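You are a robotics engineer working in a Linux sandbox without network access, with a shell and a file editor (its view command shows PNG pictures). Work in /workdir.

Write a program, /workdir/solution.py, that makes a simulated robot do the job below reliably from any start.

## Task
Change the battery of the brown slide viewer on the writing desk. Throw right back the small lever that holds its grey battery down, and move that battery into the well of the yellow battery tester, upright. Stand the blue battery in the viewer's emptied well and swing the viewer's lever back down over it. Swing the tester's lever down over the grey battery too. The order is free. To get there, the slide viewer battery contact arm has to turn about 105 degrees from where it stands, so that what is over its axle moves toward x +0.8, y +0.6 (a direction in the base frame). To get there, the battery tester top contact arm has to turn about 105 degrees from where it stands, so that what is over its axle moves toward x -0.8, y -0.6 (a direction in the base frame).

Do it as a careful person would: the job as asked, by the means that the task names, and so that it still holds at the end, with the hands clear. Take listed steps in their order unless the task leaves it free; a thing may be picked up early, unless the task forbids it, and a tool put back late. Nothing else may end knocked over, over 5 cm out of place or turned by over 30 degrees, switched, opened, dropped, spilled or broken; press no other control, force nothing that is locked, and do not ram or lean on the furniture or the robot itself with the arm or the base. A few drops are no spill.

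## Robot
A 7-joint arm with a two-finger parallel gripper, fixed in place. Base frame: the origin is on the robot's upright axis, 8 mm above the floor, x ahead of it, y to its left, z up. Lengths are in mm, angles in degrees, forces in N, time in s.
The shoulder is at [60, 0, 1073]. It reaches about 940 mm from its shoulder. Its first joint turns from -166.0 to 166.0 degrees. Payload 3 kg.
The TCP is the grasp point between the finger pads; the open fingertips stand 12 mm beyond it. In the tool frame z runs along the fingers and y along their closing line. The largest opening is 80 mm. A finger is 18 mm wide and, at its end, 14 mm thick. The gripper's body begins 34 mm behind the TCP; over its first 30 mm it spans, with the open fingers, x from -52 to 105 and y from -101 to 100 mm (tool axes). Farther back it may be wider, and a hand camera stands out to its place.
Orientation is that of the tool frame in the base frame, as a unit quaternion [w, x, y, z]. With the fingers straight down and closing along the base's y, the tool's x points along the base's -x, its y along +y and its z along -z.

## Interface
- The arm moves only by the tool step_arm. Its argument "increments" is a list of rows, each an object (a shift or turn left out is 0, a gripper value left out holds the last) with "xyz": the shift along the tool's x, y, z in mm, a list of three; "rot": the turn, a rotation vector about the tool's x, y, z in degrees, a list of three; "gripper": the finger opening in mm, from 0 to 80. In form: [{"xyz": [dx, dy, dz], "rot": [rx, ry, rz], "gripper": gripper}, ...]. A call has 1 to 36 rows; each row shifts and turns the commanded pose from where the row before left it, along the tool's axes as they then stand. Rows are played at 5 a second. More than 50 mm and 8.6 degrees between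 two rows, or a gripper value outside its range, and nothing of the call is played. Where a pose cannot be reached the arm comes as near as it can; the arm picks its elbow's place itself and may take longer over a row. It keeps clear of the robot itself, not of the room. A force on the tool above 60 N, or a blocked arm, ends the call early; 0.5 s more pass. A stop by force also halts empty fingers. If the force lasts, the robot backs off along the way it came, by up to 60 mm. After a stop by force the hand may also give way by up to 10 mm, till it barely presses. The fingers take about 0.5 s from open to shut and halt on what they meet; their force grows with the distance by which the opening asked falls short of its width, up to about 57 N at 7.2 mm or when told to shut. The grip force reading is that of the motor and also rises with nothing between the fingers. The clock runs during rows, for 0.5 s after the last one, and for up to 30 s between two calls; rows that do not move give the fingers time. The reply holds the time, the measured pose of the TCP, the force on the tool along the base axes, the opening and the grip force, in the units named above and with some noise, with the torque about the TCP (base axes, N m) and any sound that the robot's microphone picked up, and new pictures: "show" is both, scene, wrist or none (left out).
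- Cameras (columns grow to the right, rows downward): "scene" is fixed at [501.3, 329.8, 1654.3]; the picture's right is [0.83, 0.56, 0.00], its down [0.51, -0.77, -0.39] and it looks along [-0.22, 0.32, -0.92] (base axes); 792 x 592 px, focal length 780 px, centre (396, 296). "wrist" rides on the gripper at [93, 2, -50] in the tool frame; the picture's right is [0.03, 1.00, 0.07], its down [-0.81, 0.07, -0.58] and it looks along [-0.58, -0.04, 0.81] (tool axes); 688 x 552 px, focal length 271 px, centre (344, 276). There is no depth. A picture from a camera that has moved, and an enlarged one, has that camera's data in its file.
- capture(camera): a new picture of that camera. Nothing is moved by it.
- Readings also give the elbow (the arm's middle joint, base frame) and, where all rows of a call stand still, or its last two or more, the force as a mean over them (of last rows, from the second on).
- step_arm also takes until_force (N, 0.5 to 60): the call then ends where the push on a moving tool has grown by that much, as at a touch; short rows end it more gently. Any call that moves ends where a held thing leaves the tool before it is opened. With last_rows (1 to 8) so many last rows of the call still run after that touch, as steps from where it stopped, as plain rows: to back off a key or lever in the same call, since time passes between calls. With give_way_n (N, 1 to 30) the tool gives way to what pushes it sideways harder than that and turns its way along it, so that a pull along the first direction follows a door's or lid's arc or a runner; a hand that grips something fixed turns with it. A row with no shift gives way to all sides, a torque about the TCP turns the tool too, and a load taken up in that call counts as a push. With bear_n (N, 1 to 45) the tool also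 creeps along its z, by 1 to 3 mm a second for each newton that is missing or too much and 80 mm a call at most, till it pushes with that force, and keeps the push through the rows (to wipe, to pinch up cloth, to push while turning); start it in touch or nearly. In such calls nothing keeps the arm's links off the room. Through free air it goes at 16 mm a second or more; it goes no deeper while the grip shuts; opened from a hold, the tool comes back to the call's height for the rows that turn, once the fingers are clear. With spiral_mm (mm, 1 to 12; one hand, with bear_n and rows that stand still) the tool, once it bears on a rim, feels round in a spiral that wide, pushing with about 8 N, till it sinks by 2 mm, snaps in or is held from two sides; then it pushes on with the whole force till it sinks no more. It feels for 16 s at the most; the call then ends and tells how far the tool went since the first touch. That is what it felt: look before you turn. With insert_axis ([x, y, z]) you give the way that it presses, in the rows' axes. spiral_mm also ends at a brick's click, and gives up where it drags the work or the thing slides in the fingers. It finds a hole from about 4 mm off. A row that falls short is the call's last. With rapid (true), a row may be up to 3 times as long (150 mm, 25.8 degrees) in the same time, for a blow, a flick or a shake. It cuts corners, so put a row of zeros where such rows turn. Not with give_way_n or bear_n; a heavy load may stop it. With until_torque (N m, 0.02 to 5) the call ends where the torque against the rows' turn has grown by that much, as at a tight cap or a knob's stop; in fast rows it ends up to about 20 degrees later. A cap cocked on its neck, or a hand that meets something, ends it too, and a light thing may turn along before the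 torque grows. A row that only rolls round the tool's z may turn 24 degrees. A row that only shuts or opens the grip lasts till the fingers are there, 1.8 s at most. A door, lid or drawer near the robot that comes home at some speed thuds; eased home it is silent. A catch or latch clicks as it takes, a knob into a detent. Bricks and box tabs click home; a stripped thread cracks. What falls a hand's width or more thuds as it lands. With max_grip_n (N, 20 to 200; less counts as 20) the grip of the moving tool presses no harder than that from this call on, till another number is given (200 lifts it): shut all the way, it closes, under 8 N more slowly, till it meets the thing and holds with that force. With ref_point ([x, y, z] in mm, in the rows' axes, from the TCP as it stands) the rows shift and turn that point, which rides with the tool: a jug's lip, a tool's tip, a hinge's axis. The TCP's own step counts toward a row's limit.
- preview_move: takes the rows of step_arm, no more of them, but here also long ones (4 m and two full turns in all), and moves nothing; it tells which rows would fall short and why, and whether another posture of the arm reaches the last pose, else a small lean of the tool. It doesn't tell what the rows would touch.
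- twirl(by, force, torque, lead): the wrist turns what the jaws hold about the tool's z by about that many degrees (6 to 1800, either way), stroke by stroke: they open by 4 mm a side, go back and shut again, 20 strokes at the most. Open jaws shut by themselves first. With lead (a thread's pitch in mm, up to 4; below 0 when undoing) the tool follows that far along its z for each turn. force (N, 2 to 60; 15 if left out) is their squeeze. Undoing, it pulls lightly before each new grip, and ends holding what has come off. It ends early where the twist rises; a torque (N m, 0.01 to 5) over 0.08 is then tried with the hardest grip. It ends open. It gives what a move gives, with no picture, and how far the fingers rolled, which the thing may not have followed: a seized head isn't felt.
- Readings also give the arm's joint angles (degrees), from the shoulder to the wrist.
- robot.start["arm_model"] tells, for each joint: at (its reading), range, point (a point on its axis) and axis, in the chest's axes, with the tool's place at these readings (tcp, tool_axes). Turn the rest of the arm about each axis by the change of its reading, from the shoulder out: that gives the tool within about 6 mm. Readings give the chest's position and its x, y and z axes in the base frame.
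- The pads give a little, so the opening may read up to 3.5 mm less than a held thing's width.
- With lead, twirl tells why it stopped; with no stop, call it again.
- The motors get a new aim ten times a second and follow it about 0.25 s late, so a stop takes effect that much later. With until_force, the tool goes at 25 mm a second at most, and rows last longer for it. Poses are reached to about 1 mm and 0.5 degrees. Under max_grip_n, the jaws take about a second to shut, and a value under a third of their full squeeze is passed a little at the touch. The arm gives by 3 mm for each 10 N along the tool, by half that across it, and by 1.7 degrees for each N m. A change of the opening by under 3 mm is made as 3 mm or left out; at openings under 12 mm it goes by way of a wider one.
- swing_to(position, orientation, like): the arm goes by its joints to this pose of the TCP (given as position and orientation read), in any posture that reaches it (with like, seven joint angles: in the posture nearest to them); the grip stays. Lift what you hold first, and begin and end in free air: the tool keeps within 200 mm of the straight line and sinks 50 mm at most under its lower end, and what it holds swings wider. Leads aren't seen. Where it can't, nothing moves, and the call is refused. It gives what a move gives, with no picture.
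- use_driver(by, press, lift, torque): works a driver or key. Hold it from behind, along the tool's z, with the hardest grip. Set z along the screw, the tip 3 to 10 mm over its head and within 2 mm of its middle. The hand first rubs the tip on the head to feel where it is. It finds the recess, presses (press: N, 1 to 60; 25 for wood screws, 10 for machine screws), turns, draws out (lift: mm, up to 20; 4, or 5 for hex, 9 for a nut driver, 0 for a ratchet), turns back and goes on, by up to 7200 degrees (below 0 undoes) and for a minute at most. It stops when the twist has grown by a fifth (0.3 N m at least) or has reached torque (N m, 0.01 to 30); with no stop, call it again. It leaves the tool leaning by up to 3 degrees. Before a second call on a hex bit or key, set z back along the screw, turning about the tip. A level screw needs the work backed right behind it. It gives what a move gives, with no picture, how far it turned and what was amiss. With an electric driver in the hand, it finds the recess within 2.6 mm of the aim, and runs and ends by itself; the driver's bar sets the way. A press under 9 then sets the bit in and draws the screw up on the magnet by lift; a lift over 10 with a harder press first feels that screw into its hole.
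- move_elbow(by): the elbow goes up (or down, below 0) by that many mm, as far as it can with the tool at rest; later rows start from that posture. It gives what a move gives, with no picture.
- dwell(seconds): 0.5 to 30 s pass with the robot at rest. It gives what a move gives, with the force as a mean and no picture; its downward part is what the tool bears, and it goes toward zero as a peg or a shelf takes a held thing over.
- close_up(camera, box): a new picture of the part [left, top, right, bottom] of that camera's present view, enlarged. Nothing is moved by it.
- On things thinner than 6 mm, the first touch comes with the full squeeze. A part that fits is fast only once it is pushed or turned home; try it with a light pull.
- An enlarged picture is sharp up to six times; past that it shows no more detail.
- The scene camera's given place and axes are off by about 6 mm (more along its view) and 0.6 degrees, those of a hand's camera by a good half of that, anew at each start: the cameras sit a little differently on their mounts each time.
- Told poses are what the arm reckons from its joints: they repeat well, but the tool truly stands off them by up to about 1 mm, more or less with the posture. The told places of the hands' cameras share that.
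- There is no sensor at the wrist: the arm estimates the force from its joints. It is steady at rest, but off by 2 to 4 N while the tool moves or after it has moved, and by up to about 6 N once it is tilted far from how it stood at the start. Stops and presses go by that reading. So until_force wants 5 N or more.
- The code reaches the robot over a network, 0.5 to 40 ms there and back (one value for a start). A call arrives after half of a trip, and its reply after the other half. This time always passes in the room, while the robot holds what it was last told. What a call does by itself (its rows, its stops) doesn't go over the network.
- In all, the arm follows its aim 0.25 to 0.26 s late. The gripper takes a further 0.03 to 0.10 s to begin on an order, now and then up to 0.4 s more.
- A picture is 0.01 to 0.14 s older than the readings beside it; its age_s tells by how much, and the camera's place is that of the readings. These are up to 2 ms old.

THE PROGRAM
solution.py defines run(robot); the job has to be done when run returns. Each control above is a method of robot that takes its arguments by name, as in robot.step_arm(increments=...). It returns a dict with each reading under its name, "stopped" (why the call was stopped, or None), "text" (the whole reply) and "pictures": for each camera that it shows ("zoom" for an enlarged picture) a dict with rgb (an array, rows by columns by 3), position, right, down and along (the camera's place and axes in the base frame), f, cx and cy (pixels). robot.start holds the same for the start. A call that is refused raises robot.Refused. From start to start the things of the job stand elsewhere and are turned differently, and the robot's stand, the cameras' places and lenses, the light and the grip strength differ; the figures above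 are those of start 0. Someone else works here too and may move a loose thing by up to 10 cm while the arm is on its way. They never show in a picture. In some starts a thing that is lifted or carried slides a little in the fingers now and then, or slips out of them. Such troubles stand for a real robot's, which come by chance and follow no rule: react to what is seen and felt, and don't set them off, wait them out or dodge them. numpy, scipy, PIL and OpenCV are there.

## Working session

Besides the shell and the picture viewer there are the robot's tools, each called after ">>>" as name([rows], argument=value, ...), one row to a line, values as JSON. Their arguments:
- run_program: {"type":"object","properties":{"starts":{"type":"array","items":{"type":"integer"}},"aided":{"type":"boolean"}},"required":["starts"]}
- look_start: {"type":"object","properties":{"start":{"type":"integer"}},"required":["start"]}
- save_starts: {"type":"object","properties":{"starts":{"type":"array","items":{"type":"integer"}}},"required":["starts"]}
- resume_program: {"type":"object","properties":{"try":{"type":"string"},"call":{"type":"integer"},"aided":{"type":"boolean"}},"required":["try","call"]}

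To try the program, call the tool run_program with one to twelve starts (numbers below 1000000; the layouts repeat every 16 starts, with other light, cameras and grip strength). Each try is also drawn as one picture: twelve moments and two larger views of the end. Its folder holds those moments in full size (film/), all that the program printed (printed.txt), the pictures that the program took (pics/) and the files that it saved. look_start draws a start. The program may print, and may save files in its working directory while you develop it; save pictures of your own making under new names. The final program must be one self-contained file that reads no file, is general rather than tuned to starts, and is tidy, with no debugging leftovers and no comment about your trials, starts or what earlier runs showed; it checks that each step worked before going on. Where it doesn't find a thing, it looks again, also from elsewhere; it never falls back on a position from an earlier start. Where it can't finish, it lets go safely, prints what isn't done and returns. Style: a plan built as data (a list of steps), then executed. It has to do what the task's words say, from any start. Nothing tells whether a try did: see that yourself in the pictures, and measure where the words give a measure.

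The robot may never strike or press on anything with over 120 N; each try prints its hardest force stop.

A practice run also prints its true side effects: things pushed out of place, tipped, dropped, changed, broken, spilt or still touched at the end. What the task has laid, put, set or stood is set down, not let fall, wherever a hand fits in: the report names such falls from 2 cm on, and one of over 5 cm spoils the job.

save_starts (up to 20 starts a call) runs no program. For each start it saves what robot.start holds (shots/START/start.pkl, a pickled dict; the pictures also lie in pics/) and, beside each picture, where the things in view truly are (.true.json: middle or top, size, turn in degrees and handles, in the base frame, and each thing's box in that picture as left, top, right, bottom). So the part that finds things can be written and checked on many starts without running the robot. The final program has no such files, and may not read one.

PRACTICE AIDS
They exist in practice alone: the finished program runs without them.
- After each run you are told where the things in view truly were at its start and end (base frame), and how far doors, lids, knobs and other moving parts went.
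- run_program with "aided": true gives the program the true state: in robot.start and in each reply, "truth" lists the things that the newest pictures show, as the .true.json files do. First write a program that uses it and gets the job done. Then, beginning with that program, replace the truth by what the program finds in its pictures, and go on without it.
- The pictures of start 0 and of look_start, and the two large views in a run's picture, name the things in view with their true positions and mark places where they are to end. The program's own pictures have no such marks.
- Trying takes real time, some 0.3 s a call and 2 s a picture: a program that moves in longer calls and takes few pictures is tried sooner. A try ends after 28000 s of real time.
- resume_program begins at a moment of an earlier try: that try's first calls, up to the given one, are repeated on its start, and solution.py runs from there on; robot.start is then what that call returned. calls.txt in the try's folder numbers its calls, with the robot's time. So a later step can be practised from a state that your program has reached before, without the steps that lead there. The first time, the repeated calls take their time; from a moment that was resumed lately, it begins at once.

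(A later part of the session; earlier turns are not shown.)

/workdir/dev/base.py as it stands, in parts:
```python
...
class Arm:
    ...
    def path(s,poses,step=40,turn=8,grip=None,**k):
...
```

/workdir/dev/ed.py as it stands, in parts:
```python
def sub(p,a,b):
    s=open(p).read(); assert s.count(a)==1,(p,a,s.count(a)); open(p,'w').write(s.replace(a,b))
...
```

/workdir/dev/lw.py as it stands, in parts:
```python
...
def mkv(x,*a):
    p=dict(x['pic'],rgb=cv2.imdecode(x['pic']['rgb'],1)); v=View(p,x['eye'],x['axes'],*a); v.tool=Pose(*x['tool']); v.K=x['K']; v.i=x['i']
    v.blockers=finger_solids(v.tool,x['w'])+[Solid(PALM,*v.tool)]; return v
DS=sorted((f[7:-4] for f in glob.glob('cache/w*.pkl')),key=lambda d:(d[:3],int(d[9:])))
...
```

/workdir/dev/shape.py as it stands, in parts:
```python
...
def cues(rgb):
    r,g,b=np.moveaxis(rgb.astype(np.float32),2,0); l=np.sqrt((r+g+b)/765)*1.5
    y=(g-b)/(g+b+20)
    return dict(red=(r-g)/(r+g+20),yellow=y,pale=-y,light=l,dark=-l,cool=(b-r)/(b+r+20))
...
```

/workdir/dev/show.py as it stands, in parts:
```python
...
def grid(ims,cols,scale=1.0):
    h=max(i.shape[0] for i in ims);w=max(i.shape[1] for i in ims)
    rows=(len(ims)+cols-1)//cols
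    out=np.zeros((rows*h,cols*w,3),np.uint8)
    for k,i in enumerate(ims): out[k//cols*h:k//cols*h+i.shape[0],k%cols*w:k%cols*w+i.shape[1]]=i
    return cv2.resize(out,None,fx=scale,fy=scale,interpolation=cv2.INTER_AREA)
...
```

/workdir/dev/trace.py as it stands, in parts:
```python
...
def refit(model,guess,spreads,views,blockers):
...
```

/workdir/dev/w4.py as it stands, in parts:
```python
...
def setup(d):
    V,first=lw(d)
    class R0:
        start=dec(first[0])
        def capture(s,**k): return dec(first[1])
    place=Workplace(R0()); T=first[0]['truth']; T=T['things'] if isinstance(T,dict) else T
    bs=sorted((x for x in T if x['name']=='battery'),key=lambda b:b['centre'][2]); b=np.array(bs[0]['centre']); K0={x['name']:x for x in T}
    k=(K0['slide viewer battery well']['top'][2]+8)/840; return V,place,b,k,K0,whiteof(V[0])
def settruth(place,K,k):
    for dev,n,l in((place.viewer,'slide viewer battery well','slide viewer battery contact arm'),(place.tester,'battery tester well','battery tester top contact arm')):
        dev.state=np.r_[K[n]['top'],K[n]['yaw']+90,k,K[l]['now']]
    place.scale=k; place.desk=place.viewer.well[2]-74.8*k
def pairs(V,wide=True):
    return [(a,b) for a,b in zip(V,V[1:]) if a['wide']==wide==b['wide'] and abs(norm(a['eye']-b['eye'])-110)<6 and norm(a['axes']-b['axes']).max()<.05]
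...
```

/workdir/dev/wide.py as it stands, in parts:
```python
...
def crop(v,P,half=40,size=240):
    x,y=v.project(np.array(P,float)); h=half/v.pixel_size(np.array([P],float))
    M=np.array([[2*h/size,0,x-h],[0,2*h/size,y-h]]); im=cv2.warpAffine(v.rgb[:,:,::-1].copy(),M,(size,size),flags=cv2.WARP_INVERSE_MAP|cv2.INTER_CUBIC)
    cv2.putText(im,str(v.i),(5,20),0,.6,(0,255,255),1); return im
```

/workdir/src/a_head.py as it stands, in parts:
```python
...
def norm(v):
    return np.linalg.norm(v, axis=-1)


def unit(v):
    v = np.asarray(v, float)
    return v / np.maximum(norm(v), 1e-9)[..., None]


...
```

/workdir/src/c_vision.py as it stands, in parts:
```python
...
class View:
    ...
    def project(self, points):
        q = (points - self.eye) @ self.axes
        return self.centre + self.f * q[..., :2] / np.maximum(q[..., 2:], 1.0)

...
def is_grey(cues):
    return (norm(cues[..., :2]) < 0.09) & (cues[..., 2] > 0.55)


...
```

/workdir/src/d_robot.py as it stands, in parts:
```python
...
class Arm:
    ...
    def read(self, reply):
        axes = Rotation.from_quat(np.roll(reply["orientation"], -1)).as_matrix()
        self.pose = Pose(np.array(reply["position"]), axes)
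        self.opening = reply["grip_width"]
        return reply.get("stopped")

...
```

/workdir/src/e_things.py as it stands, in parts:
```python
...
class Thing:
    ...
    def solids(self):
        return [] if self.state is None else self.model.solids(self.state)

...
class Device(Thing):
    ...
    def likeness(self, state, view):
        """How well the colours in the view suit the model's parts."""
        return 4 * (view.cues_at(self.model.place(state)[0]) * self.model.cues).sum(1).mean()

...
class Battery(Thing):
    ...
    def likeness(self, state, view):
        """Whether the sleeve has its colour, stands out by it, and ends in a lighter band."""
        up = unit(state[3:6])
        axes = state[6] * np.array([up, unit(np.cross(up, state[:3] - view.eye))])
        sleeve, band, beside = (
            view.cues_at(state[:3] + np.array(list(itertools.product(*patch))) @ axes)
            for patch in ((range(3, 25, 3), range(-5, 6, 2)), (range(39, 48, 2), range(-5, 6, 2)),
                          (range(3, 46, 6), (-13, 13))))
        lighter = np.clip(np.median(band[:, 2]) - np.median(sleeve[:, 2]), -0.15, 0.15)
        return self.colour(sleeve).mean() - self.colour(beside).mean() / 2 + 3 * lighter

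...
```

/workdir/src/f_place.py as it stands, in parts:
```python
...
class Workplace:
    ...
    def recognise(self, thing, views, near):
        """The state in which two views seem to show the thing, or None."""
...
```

```bash
cd /workdir && cat src/g_levers.py src/h_batteries.py src/i_plan.py
```

```text
# ------------------------------------------------------------------ levers

def plan_stroke(place, device, goal):
    """The next turn of a lever toward goal, as (angle, pose) pairs, as long as there is room for."""
    obstacles = place.solids()
    bodies = [s for s in place.solids(place.grey, place.blue) if s.block not in LEVER]
    rest = goal - device.angle
    least = int(np.ceil(abs(rest) / 30))
    for count, pitch in itertools.product(range(least, least + 8), range(0, 40, 3)):
        angles = np.linspace(device.angle, device.angle + rest / count, 8)
        poses = [device.lever_grip(angle, pitch + angles.max() - angle) for angle in angles]
        ends = poses[0], poses[-1]
        if (all(place.arm.reaches(pose) for pose in ends)
                and all(place.room(pose, READY, obstacles, bodies) > 1 for pose in ends)):
            return angles[-1], poses
    raise Failure(f"the hand can't get at the {device.name}'s lever")


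def lever_watch(place, device):
    """The pose with the fingers around the lever from which the camera sees most of it."""
    poses = [device.lever_grip(device.angle, pitch) for pitch in range(0, 40, 3)]
    return next(filter(place.arm.reaches, poses), poses[-1])


def swing_lever(place, device, goal):
    arm = place.arm
    place.find(device)
    if abs(device.angle - goal) < LEVER_PLAY:
        return
    beyond = goal + 3 * np.sign(goal - device.angle)
    plan_stroke(place, device, beyond)
    place.travel(lever_watch(place, device), opening=READY)
    place.track(device)
    arm.go(lever_watch(place, device).raised(30), step=25)
    place.track(device)
    arm.go(lever_watch(place, device), step=5, until_force=GUARD)
    place.track(device)
    for _ in range(12):
        angle, poses = plan_stroke(place, device, beyond)
        arm.go(poses[0], step=10, within=1.2)
        arm.grip(0)
        if not 11 < arm.opening / device.scale < 19:
            raise Failure(f"the fingers missed the {device.name}'s lever")
        arm.follow(poses[1:])
        arm.grip(READY)
        device.state[5] = np.clip(angle, SHUT, BACK)
        arm.go(lever_watch(place, device), step=10, within=2)
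        place.track(device)
        if np.isclose(angle, beyond) and abs(device.angle - goal) < LEVER_PLAY:
            return
    raise Failure(f"the {device.name}'s lever stands at {device.angle:.0f} degrees")


# --------------------------------------------------------------- batteries

Grip = namedtuple("Grip", "pose opening drawback")


def placing_pose(hold, foot, yaw, up=-Z):
    """The pose that puts a held battery's foot on this point.

    Its plus end points along up, in the axes of a hand with the fingers straight down.
    """
    axes = tool_axes(yaw, 0) @ turn_onto(hold[3:6], up)
    return Pose(foot - axes @ hold[:3], axes)


def room_from_above(place, pose, battery, opening):
    if not (place.arm.reaches(pose) and place.arm.reaches(pose.raised(120))):
        return -np.inf
    obstacles, room = place.solids(battery), np.inf
    for by in (0, 25, 60):
        if room > -3:
            room = min(room, place.room(pose.raised(by), opening, obstacles, obstacles))
    return room


def plan_seating(place, battery, hold, device, least_room):
    """The merit of standing a battery so held in the well, and the hand's best heading for it."""
    best, choice = -100, None
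    for by in sorted(range(-54, 55, 6), key=abs):
        pose, merit = placing_pose(hold, device.well, device.yaw + by), -abs(by) / 30
        room = room_from_above(place, pose, battery, LOOSE) if merit > best else -np.inf
        if room > least_room:
            merit += min(room - 5, 0) - 20 * place.crowded(pose, LOOSE)
            if merit > best:
                best, choice = merit, device.yaw + by
    return best, choice


def grips(battery, front):
    """Groups of grips for the battery; all of one group end up holding it alike."""
    if battery.up[2] > 0.8:
        tilt = turn_onto(Z, battery.up)
        for pitch, depth in itertools.product((*range(18, 43, 4), *range(10, -31, -10)), (7, 4)):
            yield [Grip(Pose(battery.top - depth * battery.up, tilt @ tool_axes(front + by, pitch)),
                        READY, abs(by) / 60) for by in sorted(range(-180, 180, 6), key=abs)]
        return
    along = yaw_of(battery.up)
    for side, pitch in itertools.product((0, 180, 90, -90), (-46, -54, 0, -20, 10, 20)):
        for depth in (25,) if side % 180 else (9, 5, 25, 38):
            point = battery.top - depth * battery.scale * battery.up + 9.7 * Z
            yield [Grip(Pose(point, tool_axes(along + side + skew, pitch)),
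                        LOOSE + 6 + 0.45 * (side % 180 + abs(skew)), abs(skew) / 8)
                   for skew in ((0,) if side % 180 else range(-36, 37, 12))
                   if abs(skew) < 2.5 * min(depth, 50 - depth)]


def plan_grip(place, battery, device):
    """The best grip for taking the battery, if possible one that also suits the well."""
    front = battery.seat.yaw if battery.seat else place.arm.bearing(battery.foot)
    best, choice = -np.inf, None
    for group in grips(battery, front):
        hold = battery.pinched(group[0].pose)
        worth = plan_seating(place, battery, hold, device, -1)[0]
        worth -= norm(group[0].pose.p - battery.middle) / 3
        for grip in group:
            merit = worth - grip.drawback
            room = room_from_above(place, grip.pose, battery, grip.opening) if merit > best else 0
            if room > 0:
                merit += min(room - 10, 0) / 2 - 200 * place.crowded(grip.pose, grip.opening)
                if merit > best:
                    best, choice = merit, grip
    if choice is None:
        raise Failure(f"the hand can't get at the {battery.name}")
    return choice


def lower(place, height):
    """Lower the held battery until its foot rests at this height. False if it stops above."""
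    arm, battery = place.arm, place.held
    left = np.inf
    for _ in range(4):
        before, left = left, battery.carried(arm.pose, place.hold)[2] - height
        if left < 2 or before - left < 2:
            break
        arm.follow([arm.pose.raised(-left - 2)], step=3, until_force=TOUCH)
    place.track_hold()
    return battery.foot[2] - height < 4


def release(place, opening):
    place.arm.grip(opening)
    place.held = None
    place.arm.go(place.arm.aim.raised(30), step=10)


def take(place, battery, grip):
    arm = place.arm
    offset = grip.pose.p - battery.top
    place.travel(grip.pose, opening=grip.opening)
    for height, options in ((35, {"step": 25}), (0, {"step": 5, "until_force": GUARD})):
        place.track(battery)
        arm.go(Pose(battery.top + offset, grip.pose.R).raised(height), within=1.5, **options)
    place.track(battery)
    ground, hold = battery.foot[2], battery.pinched(arm.pose)
    arm.grip(0)
    width = BatteryModel.LENGTH if abs(hold[4]) > 0.9 else 2 * BatteryModel.RADIUS
    if not -5 < arm.opening / battery.scale - width < 3:
        arm.grip(grip.opening)
        raise Failure(f"the fingers missed the {battery.name}")
    place.held, place.hold = battery, hold
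    arm.go(arm.aim.raised(25), step=8)
    place.track_hold()
    if (hold[:3] - place.hold[:3]) @ hold[3:6] > 7 and lower(place, ground):
        release(place, grip.opening)
        raise Failure(f"the {battery.name} slid in the fingers")
    battery.seat = None


def resting_poses(place, spot):
    """Poses that stand the held battery here, or lay it with its plus end toward the robot."""
    bearing, scale = place.arm.bearing(spot), place.held.scale
    for up, by in itertools.product(STAR[STAR @ place.hold[3:6] > 0.5], (0, 60, -30, 150, -90)):
        direction = tool_axes(bearing + by, 0) @ up
        if direction[2] > 0.5:
            yield placing_pose(place.hold, spot, bearing + by, up)
        elif direction @ heading(bearing) < -0.8:
            foot = spot + scale * (BatteryModel.RADIUS * Z - BatteryModel.LENGTH / 2 * direction)
            yield placing_pose(place.hold, foot, bearing + by, up)


def set_aside(place):
    """Put the held battery down on the bare desk, with as much room around it as can be."""
    arm, battery = place.arm, place.held
    origin = at_height(battery.middle, place.desk)
    bare = place.chart(origin)
    obstacles = np.vstack([place.clutter[::10], *(s.points for s in place.solids(battery))])

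    def drawback(spot):
        return norm(spot - origin) / 4 - min(norm((obstacles - spot)[:, :2]).min(), 130)

    poses = (pose for spot in sorted(bare, key=drawback)
             for pose in resting_poses(place, at_height(spot, place.desk)))
    opening = arm.opening + 12
    for pose in poses:
        if room_from_above(place, pose, battery, opening) > -1 and not place.crowded(pose, opening):
            ground = battery.carried(pose, place.hold)[2]
            place.travel(pose)
            battery.seat = None
            arm.go(pose.raised(25), step=20, within=1.5)
            place.track_hold()
            if lower(place, ground):
                return release(place, opening)
            break
    raise Failure(f"there is no place to put the {battery.name} down")


def seat(place, device):
    arm, battery = place.arm, place.held

    def seated(nudge=0):
        yaw = plan_seating(place, battery, place.hold, device, -3)[1]
        if yaw is None:
            set_aside(place)
            raise Failure(f"the {battery.name} needs another grip")
        return placing_pose(place.hold, device.well + nudge * heading(device.yaw), yaw)

    place.travel(seated())
    battery.seat = device
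    place.track(device)
    arm.go(seated().raised(55), step=20)
    for nudge in (0, 2, -2):
        place.track(device)
        place.track_hold()
        arm.go(seated(nudge).raised(26), step=5, within=0.9, until_force=GUARD)
        if lower(place, device.well[2]) and battery.stands_in(device):
            release(place, LOOSE)
            return
        arm.go(seated().raised(55), step=10)
    raise Failure(f"the {battery.name} won't go into the {device.name}")


# -------------------------------------------------------------------- plan

def calibrate(place):
    try:
        place.camera.calibrate()
    except Failure:
        here = place.arm.aim    # the next look gets another background
        place.travel(Pose(here.p + at_height(place.centre - here.p, 0) / 4, turn(25 * Z) @ here.R))
        raise


def survey(place, *devices):
    for device in devices:
        place.find(device)


def throw_back(place, device):
    swing_lever(place, device, BACK)


def swing_down(place, device):
    swing_lever(place, device, SHUT)


def move_battery(place, battery, device):
    place.find(device)
    if not place.held:
        place.find_battery(battery)
        if battery.stands_in(device):
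            return
        if device.angle < BACK - 10:
            throw_back(place, device)
        if not battery.seat:
            place.chart(battery.middle)
        take(place, battery, plan_grip(place, battery, device))
    seat(place, device)
    place.find_battery(battery)
    if not battery.stands_in(device):
        raise Failure(f"the {battery.name} doesn't stand in the {device.name}")


def check(place, battery, device):
    place.find_battery(battery)
    if not battery.stands_in(device):
        move_battery(place, battery, device)
    if device.angle > SHUT + LEVER_PLAY:
        swing_down(place, device)


Step = namedtuple("Step", "text action things")

PLAN = [
    Step("measure where the hand camera sits", calibrate, ()),
    Step("find the tester and the viewer", survey, ("tester", "viewer")),
    Step("throw the viewer's lever back", throw_back, ("viewer",)),
    Step("move the grey battery into the tester", move_battery, ("grey", "tester")),
    Step("stand the blue battery in the viewer", move_battery, ("blue", "viewer")),
    Step("swing the viewer's lever down", swing_down, ("viewer",)),
    Step("swing the tester's lever down", swing_down, ("tester",)),
    Step("check the tester", check, ("grey", "tester")),
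    Step("check the viewer", check, ("blue", "viewer")),
]


def back_off(place):
    """Let go of anything but a battery that is still in the fingers, and rise."""
    place.arm.rest()
    if place.arm.opening < 7:
        place.held = None
    if not place.held and place.arm.opening < LOOSE - 1:
        place.arm.grip(READY)
    place.rise()


def touch_down(place):
    """Put the held battery on whatever is below it."""
    arm = place.arm
    arm.follow([Pose(at_height(arm.aim.p, place.desk + 15), arm.aim.R)], step=5, until_force=TOUCH)
    release(place, arm.opening + 12)


def perform(place, step, troubles):
    for _ in range(ATTEMPTS):
        try:
            step.action(place, *(getattr(place, name) for name in step.things))
            return True
        except troubles as trouble:
            print(f"Trying to {step.text}: {trouble}")
            with contextlib.suppress(*troubles):
                back_off(place)
    return False


def run(robot):
    troubles = Failure, robot.Refused
    place = Workplace(robot)
    steps = list(PLAN)
    while steps and perform(place, steps[0], troubles):
        steps.pop(0)
    for let_go in (set_aside, touch_down):
        if place.held:
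            with contextlib.suppress(*troubles):
                let_go(place)
    with contextlib.suppress(*troubles):
        place.travel(place.arm.home)
    print("Not done: " + "; ".join(step.text for step in steps) if steps else "Done.")
```

```bash
cd /workdir && cat dev/build.sh dev/trace.py dev/sum.py dev/lw.py dev/w4.py dev/pl.py dev/ed.py dev/show.py dev/cache2.py
```

```text
#!/bin/sh
cd /workdir; cat src/*.py > solution.py; [ "$1" = dev ] && cat dev/trace.py >> solution.py; python -c "import ast;ast.parse(open('solution.py').read())"; wc -l solution.py

# ---- dev tracing
import pickle as _pk, time as _tm, traceback as _tb, sys as _sys
np.set_printoptions(precision=1,suppress=True,linewidth=200)
class _Rec:
    def __init__(s,r): s.r=r; s.start=r.start; s.Refused=r.Refused; s.log=[]; s.K={}; s.note('start',{},r.start)
    def note(s,n,k,o):
        oo=dict(o); oo['pictures']={c:dict(p,rgb=cv2.imencode('.png',p['rgb'])[1]) for c,p in (o.get('pictures') or {}).items()}
        s.log.append((n,k,oo)); t=o.get('truth')
        if t and o.get('pictures'):
            T=t['things'] if isinstance(t,dict) else t
            s.K.update({x['name']:x for x in T}); s.K['bs']=[x for x in T if x['name']=='battery']
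        if n=='step_arm':
            extra=[l for l in o['text'].split('\n') if 'sound' in l or 'hear' in l or 'short' in l]
            if o['stopped'] or extra or norm(np.array(o['contact_force']))>5 or 'max_grip_n' in k: print('    call',len(s.log)-1,'t',o['t'],o['position'],'F',o['contact_force'],'w',o['grip_width'],o['finger_force'],'q4',o['joint angles'][3],(o['stopped'] or '')[:50],extra)
    def __getattr__(s,n):
        def f(**k):
            o=getattr(s.r,n)(**k); s.note(n,k,o); return o
        return f
_run=run; _refit=refit; _R=[]; _FITS=[]
def refit(model,guess,spreads,views,blockers):
    f=_refit(model,guess,spreads,views,blockers); K=_R[0].K; e=''
    try:
        if isinstance(model,DeviceModel):
            l,w=(K['slide viewer battery contact arm'],K['slide viewer battery well']) if model is VIEWER else (K['battery tester top contact arm'],K['battery tester well'])
            e=np.r_[(f.state[:3]-w['top'])@turn(Z*f.state[3]),wrap(f.state[3]-w['yaw']-90),f.state[5]-l['now']]
        else:
            c=f.state[:3]+unit(f.state[3:6])*25.15*f.state[6]; b=min(K['bs'],key=lambda b:norm(c-b['centre']))
            e=np.r_[(c-b['centre'])@turn(Z*yaw_of(views[0].axes[:,2])),b['tilt']]
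    except Exception: pass
    dev=isinstance(model,DeviceModel); st=f.state
    print(' ',len(_FITS),_sys._getframe(1).f_code.co_name,('V' if model is VIEWER else 'T') if dev else 'B','q%.2f'%f.quality,st[:3],('yaw %.1f k %.3f ang %.1f'%tuple(st[3:])) if dev else 'tilt %.1f'%np.degrees(np.arccos(unit(st[3:6])[2])),'moved %.1f'%norm(st[:3]-guess[:3]),'err',e)
    _FITS.append((model,f,views if getattr(_R[0].r,'offline',0) is True else None,list(blockers),np.array(guess)))
    return f
def _wrap(n):
    g=globals()[n]
    def f(*a,**k):
        r=g(*a,**k)
        if n=='plan_grip':
            P=r.pose; h=a[1].pinched(P); se=plan_seating(a[0],a[1],h,a[2],-1)
            print('  grip yaw %.0f pitch %.0f open %.0f'%(yaw_of(P.R[:,1])-90,np.degrees(np.arcsin(-P.R[2,0])),r.opening),'hold',h[:3],'room %.1f'%room_from_above(a[0],P,a[1],r.opening),'crowded'*a[0].crowded(P,r.opening),'seat %.1f'%se[0],se[1] and round(se[1]-a[2].yaw))
        if n=='plan_stroke': print('  stroke to %.0f pitch %.0f'%(r[0],np.degrees(np.arcsin(-r[1][0].R[2,0]))))
        return r
    globals()[n]=f
_wrap('plan_grip');_wrap('plan_stroke')
_th=Workplace.track_hold
def track_hold(s):
    global best_fit
    _bf=best_fit; Q=[]; h0=s.hold.copy()
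    def bf(f): r=_bf(f); Q.append(round(r.quality,2)); return r
    best_fit=bf
    try: _th(s)
    finally:
        best_fit=_bf; b=s.held; e=''
        try:
            t=min(_R[0].K['bs'],key=lambda t:norm(b.middle-t['centre'])); e=np.r_[(b.middle-t['centre'])@turn(Z*(yaw_of(s.arm.pose.R[:,1])-90)),t['tilt']]
        except Exception: pass
        print('  0 hold H q%.2f'%max(Q,default=0),np.array(Q)*100,b.foot,'tilt %.1f'%np.degrees(np.arccos(b.up[2])),'change',(s.hold-h0)[:3],'err',e)
Workplace.track_hold=track_hold
_ch=Workplace.chart
def chart(s,near):
    r=_ch(s,near); print('  chart clutter',len(s.clutter),'bare',len(r))
    im=np.zeros((600,600,3),np.uint8); px=lambda p:(int(300-(p[1]-near[1])),int(300-(p[0]-near[0])))
    for p in r: cv2.circle(im,px(p),2,(0,255,0),-1)
    for so in s.solids():
        for p in so.points: cv2.circle(im,px(p),1,(255,255,255),-1)
    for p in sorted(s.clutter,key=lambda p:p[2]): cv2.circle(im,px(p),1,(int(max(0,255-2.5*(p[2]-s.desk))),60,int(min(255,2.5*(p[2]-s.desk)))),-1)
    cv2.imwrite('chart%d.png'%len(_R[0].log),im); return r
Workplace.chart=chart
_perform=perform
def perform(place,step,troubles):
    print('STEP',step.text,'call',len(_R[0].log)-1); _R.append(place); return _perform(place,step,troubles)
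def run(robot):
    r=_Rec(robot); _R[:]=[r]; t0=_tm.time()
    try: _run(r)
    except Exception: print(_tb.format_exc())
    finally:
        print('calls',len(r.log),'pics',sum(bool(o['pictures']) for _,_,o in r.log),'real',round(_tm.time()-t0),'cpu',round(_tm.process_time()),'t',[o['t'] for _,_,o in r.log if 't' in o][-1])
        if getattr(robot,'offline',0) is not True: _pk.dump(r.log,open('rec.pkl','wb')); print(' \n'*1500)
import sys,glob,re,numpy as np
for d in sorted(glob.glob(f'runs/{sys.argv[1]}_start*'),key=lambda d:int(d.split('start')[1])):
    L=[l.rstrip() for l in open(d+'/printed.txt') if l.strip()]
    Q={};E={}
    for l in L:
        m=re.match(r'\s+(\d+) (\w+) (\w) q([-\d.]+) .*err (.*)',l)
        if m:
            k=m[2][:7]+m[3]; Q[k]=min(Q.get(k,1),float(m[4]))
            if m[5].startswith('[') and float(m[4])>.45:
                e=np.array(m[5].strip('[]').split(),float); E[m[3]]=np.maximum(E.get(m[3],0),abs(e))
    print(d,L[-2][:60] if len(L)>1 else '',L[-1][:70]); print('    ',' '.join(f'{k} {v}' for k,v in Q.items() if v<.62),'|',' '.join(f'{k}{v.tolist()}' for k,v in E.items()).replace(', ',','))
    for l in L:
        if l.startswith('Trying') or 'Error' in l or 'left the tool' in l or 'sound' in l: print('     ',l[:170])
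exec(open('dev/wide.py').read())
def lw(d):
    V,first=pickle.load(open(f'cache/w{d}.pkl','rb')); return V,first
def mkv(x,*a):
    p=dict(x['pic'],rgb=cv2.imdecode(x['pic']['rgb'],1)); v=View(p,x['eye'],x['axes'],*a); v.tool=Pose(*x['tool']); v.K=x['K']; v.i=x['i']
    v.blockers=finger_solids(v.tool,x['w'])+[Solid(PALM,*v.tool)]; return v
DS=sorted((f[7:-4] for f in glob.glob('cache/w*.pkl')),key=lambda d:(d[:3],int(d[9:])))
def whiteof(x):
    v=mkv(x); P=np.array([(8,s*(40+y),z) for s in(1,-1) for y,z in((18,-25),(17,-21),(16,-18),(15,-15))])
    c=sample(v.rgb,v.project(v.tool.p+P@v.tool.R.T))+1.; c=c[np.argsort(c.max(1))[:max(4,(c.max(1)<245).sum())]].sum(0); return c/c.mean()
exec(open('dev/lw.py').read())
np.set_printoptions(precision=2)
def setup(d):
    V,first=lw(d)
    class R0:
        start=dec(first[0])
        def capture(s,**k): return dec(first[1])
    place=Workplace(R0()); T=first[0]['truth']; T=T['things'] if isinstance(T,dict) else T
    bs=sorted((x for x in T if x['name']=='battery'),key=lambda b:b['centre'][2]); b=np.array(bs[0]['centre']); K0={x['name']:x for x in T}
    k=(K0['slide viewer battery well']['top'][2]+8)/840; return V,place,b,k,K0,whiteof(V[0])
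def settruth(place,K,k):
    for dev,n,l in((place.viewer,'slide viewer battery well','slide viewer battery contact arm'),(place.tester,'battery tester well','battery tester top contact arm')):
        dev.state=np.r_[K[n]['top'],K[n]['yaw']+90,k,K[l]['now']]
    place.scale=k; place.desk=place.viewer.well[2]-74.8*k
def pairs(V,wide=True):
    return [(a,b) for a,b in zip(V,V[1:]) if a['wide']==wide==b['wide'] and abs(norm(a['eye']-b['eye'])-110)<6 and norm(a['axes']-b['axes']).max()<.05]
if sys.argv[1]=='blue':
  for d in DS[int(sys.argv[2])::2]:
    V,place,b,k,K0,w=setup(d); out=[]
    for a,c in pairs(V)[:10]:
        K=dict(K0,**a['K']); settruth(place,K,k); views=[mkv(a,w),mkv(c,w)]
        t=min(K['bs']+c['K']['bs']+[dict(centre=b+(0,0,99),tilt=-1)],key=lambda t:norm(b-t['centre'])); cen=np.array(t['centre'])
        P=cen+np.outer([-20,-10,0,10,20],Z)*(t['tilt']<45); vis=[np.mean(v.shows(P)&~np.any([s.hides(v.eye,P) for s in place.solids()],0)) for v in views]
        t0=_tm.time(); st=place.recognise(place.blue,views,place.viewer.middle)
        r='-' if st is None else ('OK' if norm(st[:3]+25*k*unit(st[3:6])-cen)<8 and (unit(st[3:6])[2]>.9)==(t['tilt']<45) else 'BAD%.0f'%norm(st[:3]+25*k*unit(st[3:6])-cen))+'(%.2f)'%max(place.blue.likeness(st,v) for v in views)
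        out.append('%.1f:%s'%(min(vis),r))
    print(d[4:],*out,flush=True)
exec(open('dev/replay.py').read())
log=pickle.load(open('runs/010_start1/rec.pkl','rb'))
class R0:
    start=dec(log[0][2])
    def capture(s,**k): return dec(log[1][2])
place=Workplace(R0()); del log
rng=np.random.default_rng(int(sys.argv[2])); U=rng.uniform
for n in range(int(sys.argv[3])):
    k=U(.92,1.08); place.scale=k; place.desk=758*k
    bear=U(52,66); w=np.array([60,0,place.desk+74.8*k])+U(680,780)*heading(bear); yaw=bear+U(-27,-5)
    place.viewer.state=np.r_[w,yaw,k,110]; A=turn(Z*yaw)
    place.tester.state=np.r_[w+k*A@(U(-70,15),U(-165,-128),-46.9),yaw+U(-25,15),k,110]
    place.grey.state=np.r_[place.tester.well,Z,k]
    if sys.argv[1]=='up':
        o=np.array([U(-150,-25),U(120,160),-74.8]); place.blue.state=np.r_[w+k*A@o,Z,k]; d=0
    else:
        o=np.array([U(-200,-25),U(135,230),-74.8+7.05]); d=U(-180,180); u=heading(yaw+d); place.blue.state=np.r_[w+k*A@o-25*k*u,u,k]
    t=_tm.time(); print('k %.2f r %.0f'%(k,norm(place.blue.middle[:2]-(60,0))),o[:2].round(),round(d),end='')
    try:
        with contextlib.redirect_stdout(io.StringIO()) as f: P=plan_grip(place,place.blue,place.viewer)
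        print(' dyaw %.0f'%wrap(yaw_of(P.pose.R[:,1])-90-yaw),f.getvalue().strip()[12:],'%.1fs'%(_tm.time()-t))
    except Failure as e: print(' FAIL')
def sub(p,a,b):
    s=open(p).read(); assert s.count(a)==1,(p,a,s.count(a)); open(p,'w').write(s.replace(a,b))
def cut(p,a,b,new):
    s=open(p).read(); i=s.index(a); j=s.index(b,i) if b else len(s); open(p,'w').write(s[:i]+new+s[j:])
import sys,pickle,numpy as np,cv2
def grid(ims,cols,scale=1.0):
    h=max(i.shape[0] for i in ims);w=max(i.shape[1] for i in ims)
    rows=(len(ims)+cols-1)//cols
    out=np.zeros((rows*h,cols*w,3),np.uint8)
    for k,i in enumerate(ims): out[k//cols*h:k//cols*h+i.shape[0],k%cols*w:k%cols*w+i.shape[1]]=i
    return cv2.resize(out,None,fx=scale,fy=scale,interpolation=cv2.INTER_AREA)
if __name__=='__main__':
    L=pickle.load(open(sys.argv[1]+'/log.pkl','rb'))
    ims=[]
    for n in sys.argv[4:]:
        for e in L:
            if e[0]==n:
                im=e[1]['rgb'][:,:,::-1].copy(); cv2.putText(im,n,(10,30),0,1,(0,255,255),2); ims.append(im)
    cv2.imwrite('view/a.png',grid(ims,int(sys.argv[2]),float(sys.argv[3])))
exec(open('dev/wide.py').read())
for d in sys.argv[1:]:
    place,out,mk=wides(d); V=[]
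    for e in out:
        i,n,o,prev,K=e; p,=o['pictures'].values(); eye,axes=place_of(p).carry(place.camera.correction); place.arm.read(prev)
        V.append(dict(i=i,wide=n=='capture',pic=p,eye=eye,axes=axes,tool=tuple(place.arm.pose),w=place.arm.opening,K=K))
    L=_R[0].r.L
    pickle.dump((V,[o for _,_,o in L[:12]]),open(f'cache/w{d}.pkl','wb'))
```

```bash
cd /workdir && cat dev/replay.py dev/wide.py && sh dev/build.sh dev && (timeout 500 python dev/pl.py up 1 30)
```

```text
import sys,pickle,glob,io,contextlib; sys.path.insert(0,'dev')
from show import grid
exec(''.join(open(f).read() for f in sorted(glob.glob(__import__('os').environ.get('SRC','src')+'/*.py')))+open('dev/trace.py').read())
class End(BaseException): pass
def dec(o): return dict(o,pictures={c:dict(p,rgb=cv2.imdecode(p['rgb'],1)) for c,p in o['pictures'].items()})
class Fake:
    offline=True
    class Refused(Exception): pass
    def __init__(s,d,upto=10**9): s.L=pickle.load(open(d+'/rec.pkl','rb')); s.i=0; s.start=dec(s.L[0][2]); s.upto=upto
    def __getattr__(s,n):
        def f(**k):
            same=lambda a,b:a==b or {a,b}=={'capture','close_up'}
            if s.i+1>=min(len(s.L),s.upto+1): raise End
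            if not same(s.L[s.i+1][0],n): print('diverged at',s.i+1,n,s.L[s.i+1][0]); raise End
            s.i+=1; return dec(s.L[s.i][2])
        return f
def draw(model,state,v,win=.7,blockers=(),txt=''):
    im=v.rgb[:,:,::-1].copy(); l=outline(model,state,v,blockers); m=match(model,state,v,win,blockers)
    for a in v.project(l.points): cv2.circle(im,tuple(np.int32(a*16)),30,(255,255,0),-1,cv2.LINE_AA,4)
    for a in v.project(v.eye+m.rays*100): cv2.circle(im,tuple(np.int32(a*16)),22,(255,0,255),-1,cv2.LINE_AA,4)
    cv2.putText(im,txt,(10,30),0,.9,(0,255,255),2)
    return im
def replay(d,upto=10**9):
    _FITS.clear()
    try: run(Fake(d,upto))
    except End: pass
exec(open('dev/replay.py').read())
refit=_refit
def wides(d):
    """wide views of a run with truth; camera calibrated by replaying the first calls"""
    with contextlib.redirect_stdout(io.StringIO()): replay('runs/'+d,12)
    place=_R[-1]; L=_R[0].r.L; out=[]; K={}
    for i,(n,k,o) in enumerate(L):
        t=o.get('truth')
        if t and o.get('pictures'):
            T=t['things'] if isinstance(t,dict) else t
            K=dict(K,**{x['name']:x for x in T}); K['bs']=[x for x in T if x['name']=='battery']
        if n in('capture','close_up') and i>12:
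            out.append((i,n,o,L[i-1][2],K))
    def mk(e):
        i,n,o,prev,K=e; p,=dec(o)['pictures'].values(); v=View(p,*place_of(p).carry(place.camera.correction)); place.arm.read(prev)
        v.blockers=finger_solids(place.arm.pose,place.arm.opening)+[Solid(PALM,*place.arm.pose)]; v.K=K; v.i=i; v.tool=place.arm.pose; return v
    return place,out,mk
def crop(v,P,half=40,size=240):
    x,y=v.project(np.array(P,float)); h=half/v.pixel_size(np.array([P],float))
    M=np.array([[2*h/size,0,x-h],[0,2*h/size,y-h]]); im=cv2.warpAffine(v.rgb[:,:,::-1].copy(),M,(size,size),flags=cv2.WARP_INVERSE_MAP|cv2.INTER_CUBIC)
    cv2.putText(im,str(v.i),(5,20),0,.6,(0,255,255),1); return im
1421 solution.py
k 1.00 r 630 [-99. 142.] 0 dyaw -46 pitch 22 open 32 hold [17.4 -0.  43. ] room 2.8  seat 0.0 0 1.9s
k 0.92 r 680 [-133.  136.] 0 dyaw -15 pitch 18 open 32 hold [13.1 -0.  40.4] room 4.6  seat 0.0 0 1.7s
k 0.95 r 764 [-59. 142.] 0 dyaw -58  pitch 38 open 32 hold [25.2 -0.  32.2] room 3.3  seat -100.0 None 3.1s
k 0.96 r 767 [-73. 157.] 0 dyaw -62  pitch 22 open 32 hold [16.7 -0.  41.3] room 13.4  seat -0.4 0 1.5s
k 0.93 r 711 [-117.  154.] 0 dyaw -32 itch 18 open 32 hold [13.2 -0.  40.5] room 11.1  seat 0.0 0 1.4s
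k 1.00 r 726 [-126.  152.] 0 dyaw -21 pitch 22 open 32 hold [17.4 -0.  43. ] room 12.9  seat 0.0 0 1.4s
k 0.95 r 663 [-149.  146.] 0 dyaw -2 pitch 18 open 32 hold [13.5 -0.  41.7] room 13.2  seat -0.5 0 1.2s
k 1.04 r 663 [-131.  139.] 0 dyaw -16 pitch 22 open 32 hold [18.  -0.  44.6] room 9.3  seat 0.0 0 1.7s
k 1.06 r 787 [-39. 146.] 0 FAIL
k 0.96 r 638 [-103.  133.] 0 dyaw 87 8 pitch -30 open 32 hold [-20.6  -0.   35.7] room 10.6  seat -100.0 None 3.9s
k 1.03 r 735 [-71. 135.] 0 dyaw -75  pitch 30 open 32 hold [23.9 -0.  41.4] room 5.2  seat -6.3 24 2.0s
k 1.04 r 673 [-82. 128.] 0 dyaw -88  pitch 30 open 32 hold [24.1 -0.  41.7] room 1.2  seat -6.2 24 2.1s
k 1.08 r 666 [-134.  135.] 0 dyaw -12 pitch 22 open 32 hold [18.8 -0.  46.6] room 8.0  seat -1.1 0 1.8s
k 0.99 r 685 [-94. 135.] 0 dyaw -87  pitch 26 open 32 hold [20. -0. 41.] room 2.5  seat -6.5 18 2.0s
k 0.94 r 726 [-53. 152.] 0 dyaw -82  pitch 22 open 32 hold [16.2 -0.  40. ] room 10.0  seat -0.7 0 1.6s
k 1.04 r 690 [-123.  125.] 0 dyaw -65  pitch 30 open 32 hold [24.2 -0.  41.9] room 1.2  seat -6.3 24 2.0s
k 1.00 r 651 [-100.  132.] 0 dyaw -91  pitch 26 open 32 hold [20.3 -0.  41.7] room 0.5  seat -6.4 18 2.1s
k 1.06 r 746 [-101.  159.] 0 dyaw -40 pitch 22 open 32 hold [18.4 -0.  45.5] room 13.9  seat -0.5 0 1.5s
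k 1.02 r 775 [-26. 150.] 0 FAIL
k 0.98 r 744 [-29. 131.] 0 dyaw 89 9 pitch -20 open 32 hold [-15.4  -0.   42.4] room 2.8  seat -100.0 None 3.4s
k 1.04 r 624 [-117.  154.] 0 dyaw -31 pitch 22 open 32 hold [18.1 -0.  44.8] room 15.2  seat 0.0 0 1.5s
k 1.02 r 710 [-104.  139.] 0 dyaw -39 itch 22 open 32 hold [17.7 -0.  43.7] room 1.5  seat 0.0 0 1.8s
k 0.94 r 741 [-58. 144.] 0 dyaw -84  pitch 22 open 32 hold [16.2 -0.  40.1] room 4.5  seat -0.7 0 1.6s
k 0.97 r 710 [-84. 144.] 0 dyaw -58  pitch 22 open 32 hold [16.7 -0.  41.3] room 3.4  seat -0.4 0 1.8s
k 0.93 r 712 [-86. 126.] 0 dyaw 91 9 pitch -30 open 32 hold [-19.8  -0.   34.3] room 4.4  seat -100.0 None 3.6s
k 1.03 r 704 [-94. 158.] 0 dyaw -48  pitch 22 open 32 hold [18.  -0.  44.6] room 16.1  seat 0.0 0 1.6s
k 1.07 r 672 [-105.  124.] 0 dyaw 87 8 pitch -30 open 32 hold [-23.5  -0.   40.7] room 4.3  seat -100.0 None 3.9s
k 1.02 r 694 [-74. 121.] 0 dyaw 92 3 pitch -30 open 32 hold [-22.1  -0.   38.2] room 1.0  seat -100.0 None 3.8s
k 0.99 r 667 [-98. 139.] 0 dyaw -46 pitch 22 open 32 hold [17.1 -0.  42.4] room 0.1  seat -0.0 0 1.9s
k 1.06 r 662 [-56. 134.] 0 dyaw -92  pitch 30 open 32 hold [24.7 -0.  42.8] room 5.9  seat -6.2 24 2.3s
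```

```bash
cd /workdir && cat >> dev/w4.py <<'EOF'
if sys.argv[1]=='grey':
    d='013_start18'; V,place,b,k,K0,w=setup(d)
    for wide in (True,False):
      for a,c in pairs(V,wide):
        if a['i']<165: continue
        K=dict(K0,**a['K']); settruth(place,K,k); views=[mkv(a,w),mkv(c,w)]
        bs=[t for t in K['bs'] if norm(np.array(t['centre'][:2])-(522,324))<30]
        if not bs: print(a['i'],'not in view'); continue
        cen=np.array(bs[0]['centre']); tr=np.r_[cen-25.15*k*Z,Z,k]
        t0=_tm.time(); st=place.recognise(place.grey,views,cen+(40,40,0))
        print(a['i'],wide,'true likeness',np.array([place.grey.likeness(tr,v) for v in views]),None if st is None else (st[:3]-tr[:3],unit(st[3:6])),'%.1fs'%(_tm.time()-t0))
if sys.argv[1]=='zoom':
  for d in DS[int(sys.argv[2])::2]:
    V,place,b,k,K0,w=setup(d); out=[]
    for a,c in pairs(V,False):
        K=dict(K0,**a['K']); settruth(place,K,k); views=[mkv(a,w),mkv(c,w)]
        for t in K['bs']:
            cen=np.array(t['centre'])
            if t['tilt']<20 and cen[2]<place.desk+35 and all(norm(v.project(cen)-v.size/2)<60 for v in views):
                tr=np.r_[cen-25.15*k*Z,Z,k]; fl=np.r_[cen+25.15*k*Z,-Z,k]
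                out.append('blue %.2f flip %.2f grey %.2f |'%(max(place.blue.likeness(tr,v) for v in views),max(place.blue.likeness(fl,v) for v in views),max(place.grey.likeness(tr,v) for v in views)))
    print(d[4:],*out,flush=True)
EOF
timeout 200 python dev/w4.py grey; timeout 300 python dev/w4.py zoom 0;  timeout 300 python dev/w4.py zoom 1
```

```text
start1 blue 0.92 flip -0.07 grey 0.44 | blue 0.97 flip -0.19 grey 0.39 | blue 0.93 flip -0.08 grey 0.47 | blue 0.95 flip -0.13 grey 0.47 | blue 1.03 flip -0.15 grey 0.39 | blue 0.96 flip -0.06 grey 0.42 |
start3 blue 1.30 flip -0.35 grey 0.47 | blue 1.45 flip 0.06 grey 0.45 |
start5 blue 1.00 flip -0.10 grey 0.44 | blue 1.16 flip -0.20 grey 0.72 |
start7 blue 1.16 flip -0.22 grey 0.45 | blue 1.10 flip 0.01 grey 0.64 |
start9 blue 0.92 flip -0.16 grey 0.67 |
start11 blue 1.22 flip -0.18 grey 0.53 |
start16 blue 1.30 flip -0.22 grey 0.45 |
start18 blue -0.18 flip -0.05 grey 0.82 | blue -0.15 flip 0.03 grey 0.85 | blue -0.13 flip 0.11 grey 0.87 | blue -0.10 flip -0.02 grey 0.90 |
start20 blue 1.12 flip -0.41 grey 0.49 | blue 1.45 flip -0.05 grey 0.45 |
start22 blue 0.99 flip -0.17 grey 0.76 |
start24 blue 1.12 flip -0.28 grey 0.45 | blue 1.45 flip 0.02 grey 0.45 |
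start26 blue 1.08 flip -0.35 grey 0.45 |
start2 blue 0.91 flip -0.11 grey 0.55 |
start4 blue 1.33 flip -0.35 grey 0.45 | blue 1.45 flip 0.22 grey 0.45 | blue 1.28 flip -0.43 grey 0.45 | blue 1.45 flip 0.17 grey 0.45 |
start6 blue 0.76 flip 0.06 grey 0.82 |
start8 blue 1.14 flip -0.28 grey 0.45 | blue 1.45 flip 0.07 grey 0.45 |
start10 blue 1.12 flip -0.30 grey 0.45 |
start12 blue 1.12 flip -0.39 grey 0.45 |
start17 blue 0.66 flip -0.17 grey 0.35 | blue 0.63 flip -0.03 grey 0.44 | blue 0.69 flip -0.26 grey 0.32 |
start19 blue 1.14 flip -0.33 grey 0.45 | blue 1.45 flip 0.11 grey 0.45 |
start21 blue 0.96 flip -0.30 grey 0.31 | blue 1.16 flip -0.18 grey 0.72 |
start23 blue 1.08 flip -0.30 grey 0.63 | blue 1.24 flip -0.04 grey 0.64 |
start25 blue 0.95 flip -0.22 grey 0.47 |
start27 blue 1.08 flip -0.22 grey 0.45 |
```

```bash
cd /workdir && cat > dev/w5.py <<'EOF'
import sys; sys.argv=[0,'x']+sys.argv[1:]
exec(open('dev/w4.py').read())
ims=[]
for d in DS:
    V,place,b,k,K0,w=setup(d); out=[]
    for a,c in pairs(V,False):
        K=dict(K0,**a['K']); settruth(place,K,k); views=[mkv(a,w),mkv(c,w)]
        for t in K['bs']:
            cen=np.array(t['centre'])
            if t['tilt']<20 and cen[2]<place.desk+35 and all(norm(v.project(cen)-v.size/2)<60 for v in views):
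                tr=np.r_[cen-25.15*k*Z,Z,k]
                B=place.blue if norm(cen-b)<10 else place.grey
                f=refit(B.model,tr,B.STEREO,views,place.solids())
                out.append('%s %d q%.2f e%.1f L %s |'%(B.name[:4],a['i'],f.quality,norm(f.state[:3]-tr[:3]),np.array([B.likeness(f.state,v) for v in views])))
                if max(B.likeness(f.state,v) for v in views)<1.05 and len(out)<3:
                    for v in views:
                        im=crop(v,cen,35,200); cv2.putText(im,d[9:],(5,190),0,.6,(0,255,255),1); ims.append(im)
    print(d[4:],*out,flush=True)
cv2.imwrite('view/a.png',grid(ims,8))
EOF
timeout 550 python dev/w5.py
```

```text
start1 blue 208 q0.73 e1.8 L [0.75 0.94] | blue 222 q0.76 e1.3 L [0.85 1.02] | blue 236 q0.62 e1.1 L [0.86 0.87] | blue 250 q0.60 e1.2 L [0.77 1.04] | blue 264 q0.72 e1.4 L [0.8  0.97] | blue 278 q0.73 e1.5 L [0.81 0.98] |
start2 blue 123 q0.79 e2.6 L [1.01 0.96] |
start3 blue 135 q0.72 e2.0 L [1.03 1.37] | blue 141 q0.78 e0.5 L [1.38 1.45] |
start4 blue 124 q0.71 e0.7 L [1.28 1.11] | blue 130 q0.70 e0.8 L [0.96 1.45] | blue 150 q0.77 e1.2 L [1.28 1.08] | blue 156 q0.75 e1.1 L [1.05 1.45] |
start5 blue 136 q0.72 e0.9 L [0.98 0.96] | blue 142 q0.72 e0.8 L [1.12 1.2 ] |
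start6 blue 130 q0.78 e1.8 L [0.89 0.64] |
start7 blue 125 q0.74 e2.1 L [1.24 0.77] | blue 131 q0.69 e2.1 L [0.59 1.24] |
start8 blue 154 q0.79 e1.1 L [1.05 1.18] | blue 160 q0.70 e0.9 L [1.27 1.45] |
start9 blue 137 q0.76 e2.0 L [0.9  1.01] |
start10 blue 124 q0.71 e1.0 L [1.12 1.09] |
start11 blue 124 q0.74 e0.9 L [1.28 1.02] |
start12 blue 129 q0.76 e1.3 L [1.12 1.12] |
start16 blue 132 q0.74 e1.6 L [1.28 1.  ] |
start17 blue 213 q0.68 e2.9 L [0.74 0.69] | blue 647 q0.67 e2.5 L [0.7  0.74] | blue 757 q0.66 e2.3 L [0.77 0.71] |
start18 grey 173 q0.75 e1.0 L [0.71 0.87] | grey 319 q0.74 e0.7 L [0.73 0.87] | grey 477 q0.74 e0.8 L [0.7  0.88] | grey 623 q0.74 e1.2 L [0.77 0.94] |
start19 blue 135 q0.74 e1.0 L [1.18 1.04] | blue 147 q0.69 e0.3 L [1.29 1.45] |
start20 blue 129 q0.72 e1.2 L [1.22 1.1 ] | blue 141 q0.75 e1.2 L [1.02 1.45] |
start21 blue 189 q0.78 e0.5 L [0.87 0.92] | blue 201 q0.73 e0.6 L [1.08 1.16] |
start22 blue 130 q0.69 e0.9 L [0.95 0.96] |
start23 blue 130 q0.77 e1.0 L [1.12 0.73] | blue 142 q0.69 e1.0 L [0.77 1.24] |
start24 blue 147 q0.77 e1.6 L [1.03 1.28] | blue 159 q0.64 e2.4 L [1.4  1.45] |
start25 blue 175 q0.70 e0.4 L [0.8  0.93] |
start26 blue 129 q0.70 e0.2 L [1.08 1.07] |
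start27 blue 153 q0.76 e1.2 L [1.12 1.02] |
```

View /workdir/view/a.png

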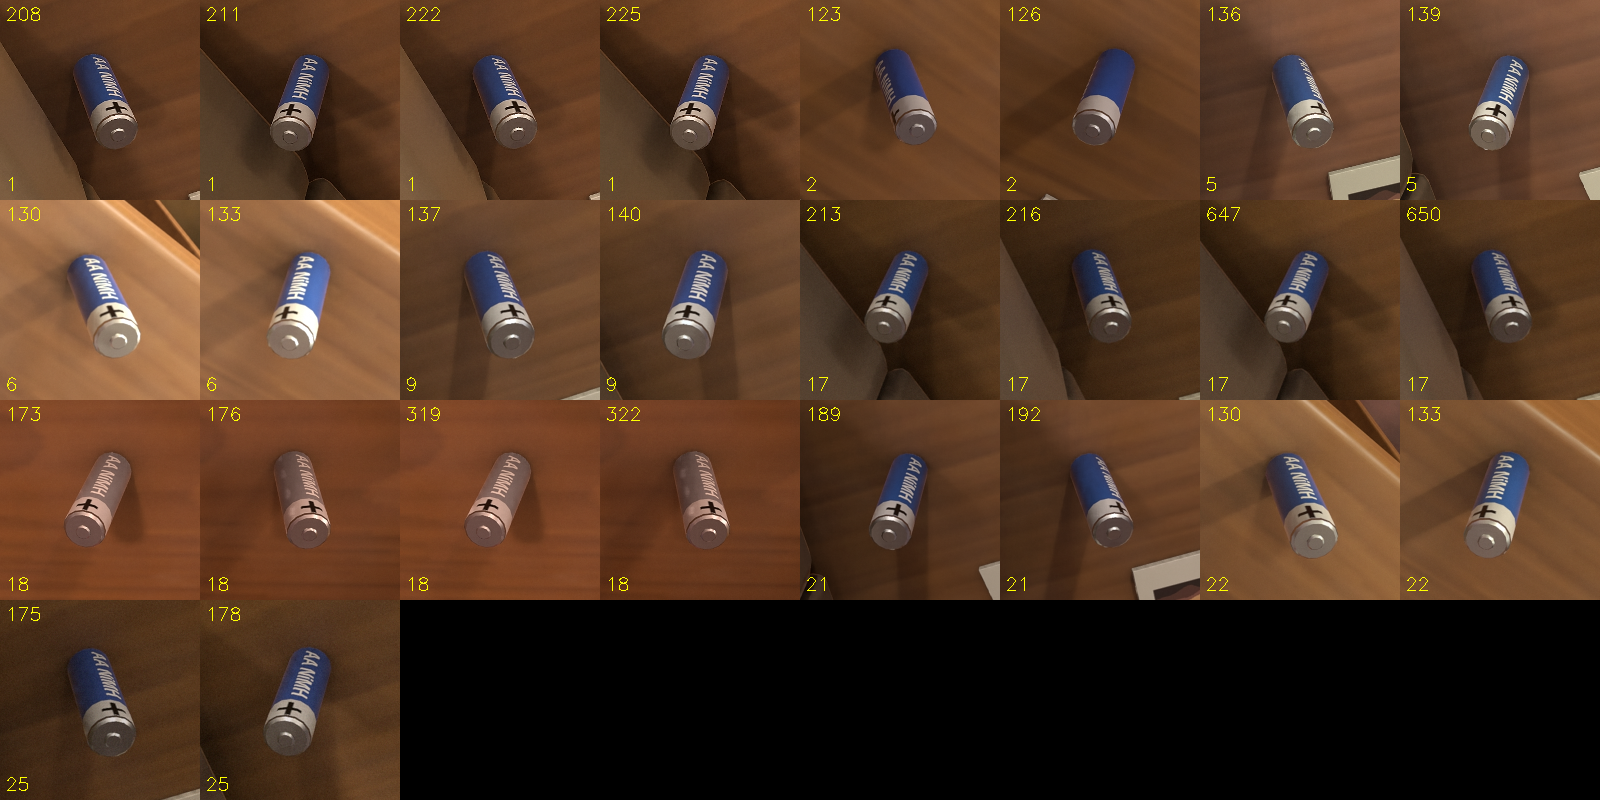

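```bash
cd /workdir && python - <<'EOF'
import sys; sys.path.insert(0,'dev')
from ed import *
sub('src/e_things.py','''        lighter = np.clip(''','''        sleeve = sleeve[sleeve[:, 2] <= np.quantile(sleeve[:, 2], 0.55)]    # without the lettering
        lighter = np.clip(''')
sub('src/c_vision.py','< 0.09) & (cues[..., 2] > 0.55)','< 0.12) & (cues[..., 2] > 0.5)')
EOF
(timeout 550 python dev/w5.py | cut -c1-150) & (timeout 500 python dev/w4.py grey); wait
```

```text
start1 blue 208 q0.73 e1.8 L [0.96 1.33] | blue 222 q0.76 e1.3 L [1.09 1.32] | blue 236 q0.62 e1.1 L [1.1  1.24] | blue 250 q0.60 e1.2 L [1.04 1.3 ] |
start2 blue 123 q0.79 e2.6 L [1.14 1.02] |
start3 blue 135 q0.72 e2.0 L [1.15 1.3 ] | blue 141 q0.78 e0.5 L [1.45 1.45] |
start4 blue 124 q0.71 e0.7 L [1.14 1.23] | blue 130 q0.70 e0.8 L [1.05 1.45] | blue 150 q0.77 e1.2 L [1.14 1.26] | blue 156 q0.75 e1.1 L [1.17 1.45] |
start5 blue 136 q0.72 e0.9 L [1.22 1.26] | blue 142 q0.72 e0.8 L [1.14 1.41] |
start6 blue 130 q0.78 e1.8 L [0.99 0.91] |
start7 blue 125 q0.74 e2.1 L [1.14 1.27] | blue 131 q0.69 e2.1 L [1.13 1.45] |
start8 blue 154 q0.79 e1.1 L [1.27 0.99] | blue 160 q0.70 e0.9 L [1.22 1.45] |
start9 blue 137 q0.76 e2.0 L [1.23 1.32] |
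start10 blue 124 q0.71 e1.0 L [0.83 1.14] |
start11 blue 124 q0.74 e0.9 L [1.14 1.25] |
start12 blue 129 q0.76 e1.3 L [0.83 1.18] |
start16 blue 132 q0.74 e1.6 L [1.14 1.2 ] |
start17 blue 213 q0.68 e2.9 L [1.12 0.96] | blue 647 q0.67 e2.5 L [1.14 1.15] | blue 757 q0.66 e2.3 L [1.13 1.07] |
start18 grey 173 q0.75 e1.0 L [0.8 1. ] | grey 319 q0.74 e0.7 L [0.81 1.01] | grey 477 q0.74 e0.8 L [0.79 1.05] | grey 623 q0.74 e1.2 L [0.84 1.08] |
start19 blue 135 q0.74 e1.0 L [0.95 1.14] | blue 147 q0.69 e0.3 L [1.42 1.45] |
start20 blue 129 q0.72 e1.2 L [1.03 1.11] | blue 141 q0.75 e1.2 L [0.94 1.45] |
start21 blue 189 q0.78 e0.5 L [1.18 1.13] | blue 201 q0.73 e0.6 L [1.14 1.33] |
start22 blue 130 q0.69 e0.9 L [1.03 1.24] |
start23 blue 130 q0.77 e1.0 L [0.83 1.06] | blue 142 q0.69 e1.0 L [1.2  1.45] |
start24 blue 147 q0.77 e1.6 L [1.12 1.14] | blue 159 q0.64 e2.4 L [1.41 1.45] |
start25 blue 175 q0.70 e0.4 L [1.17 1.26] |
start26 blue 129 q0.70 e0.2 L [0.76 1.08] |
start27 blue 153 q0.76 e1.2 L [0.83 1.14] |
```

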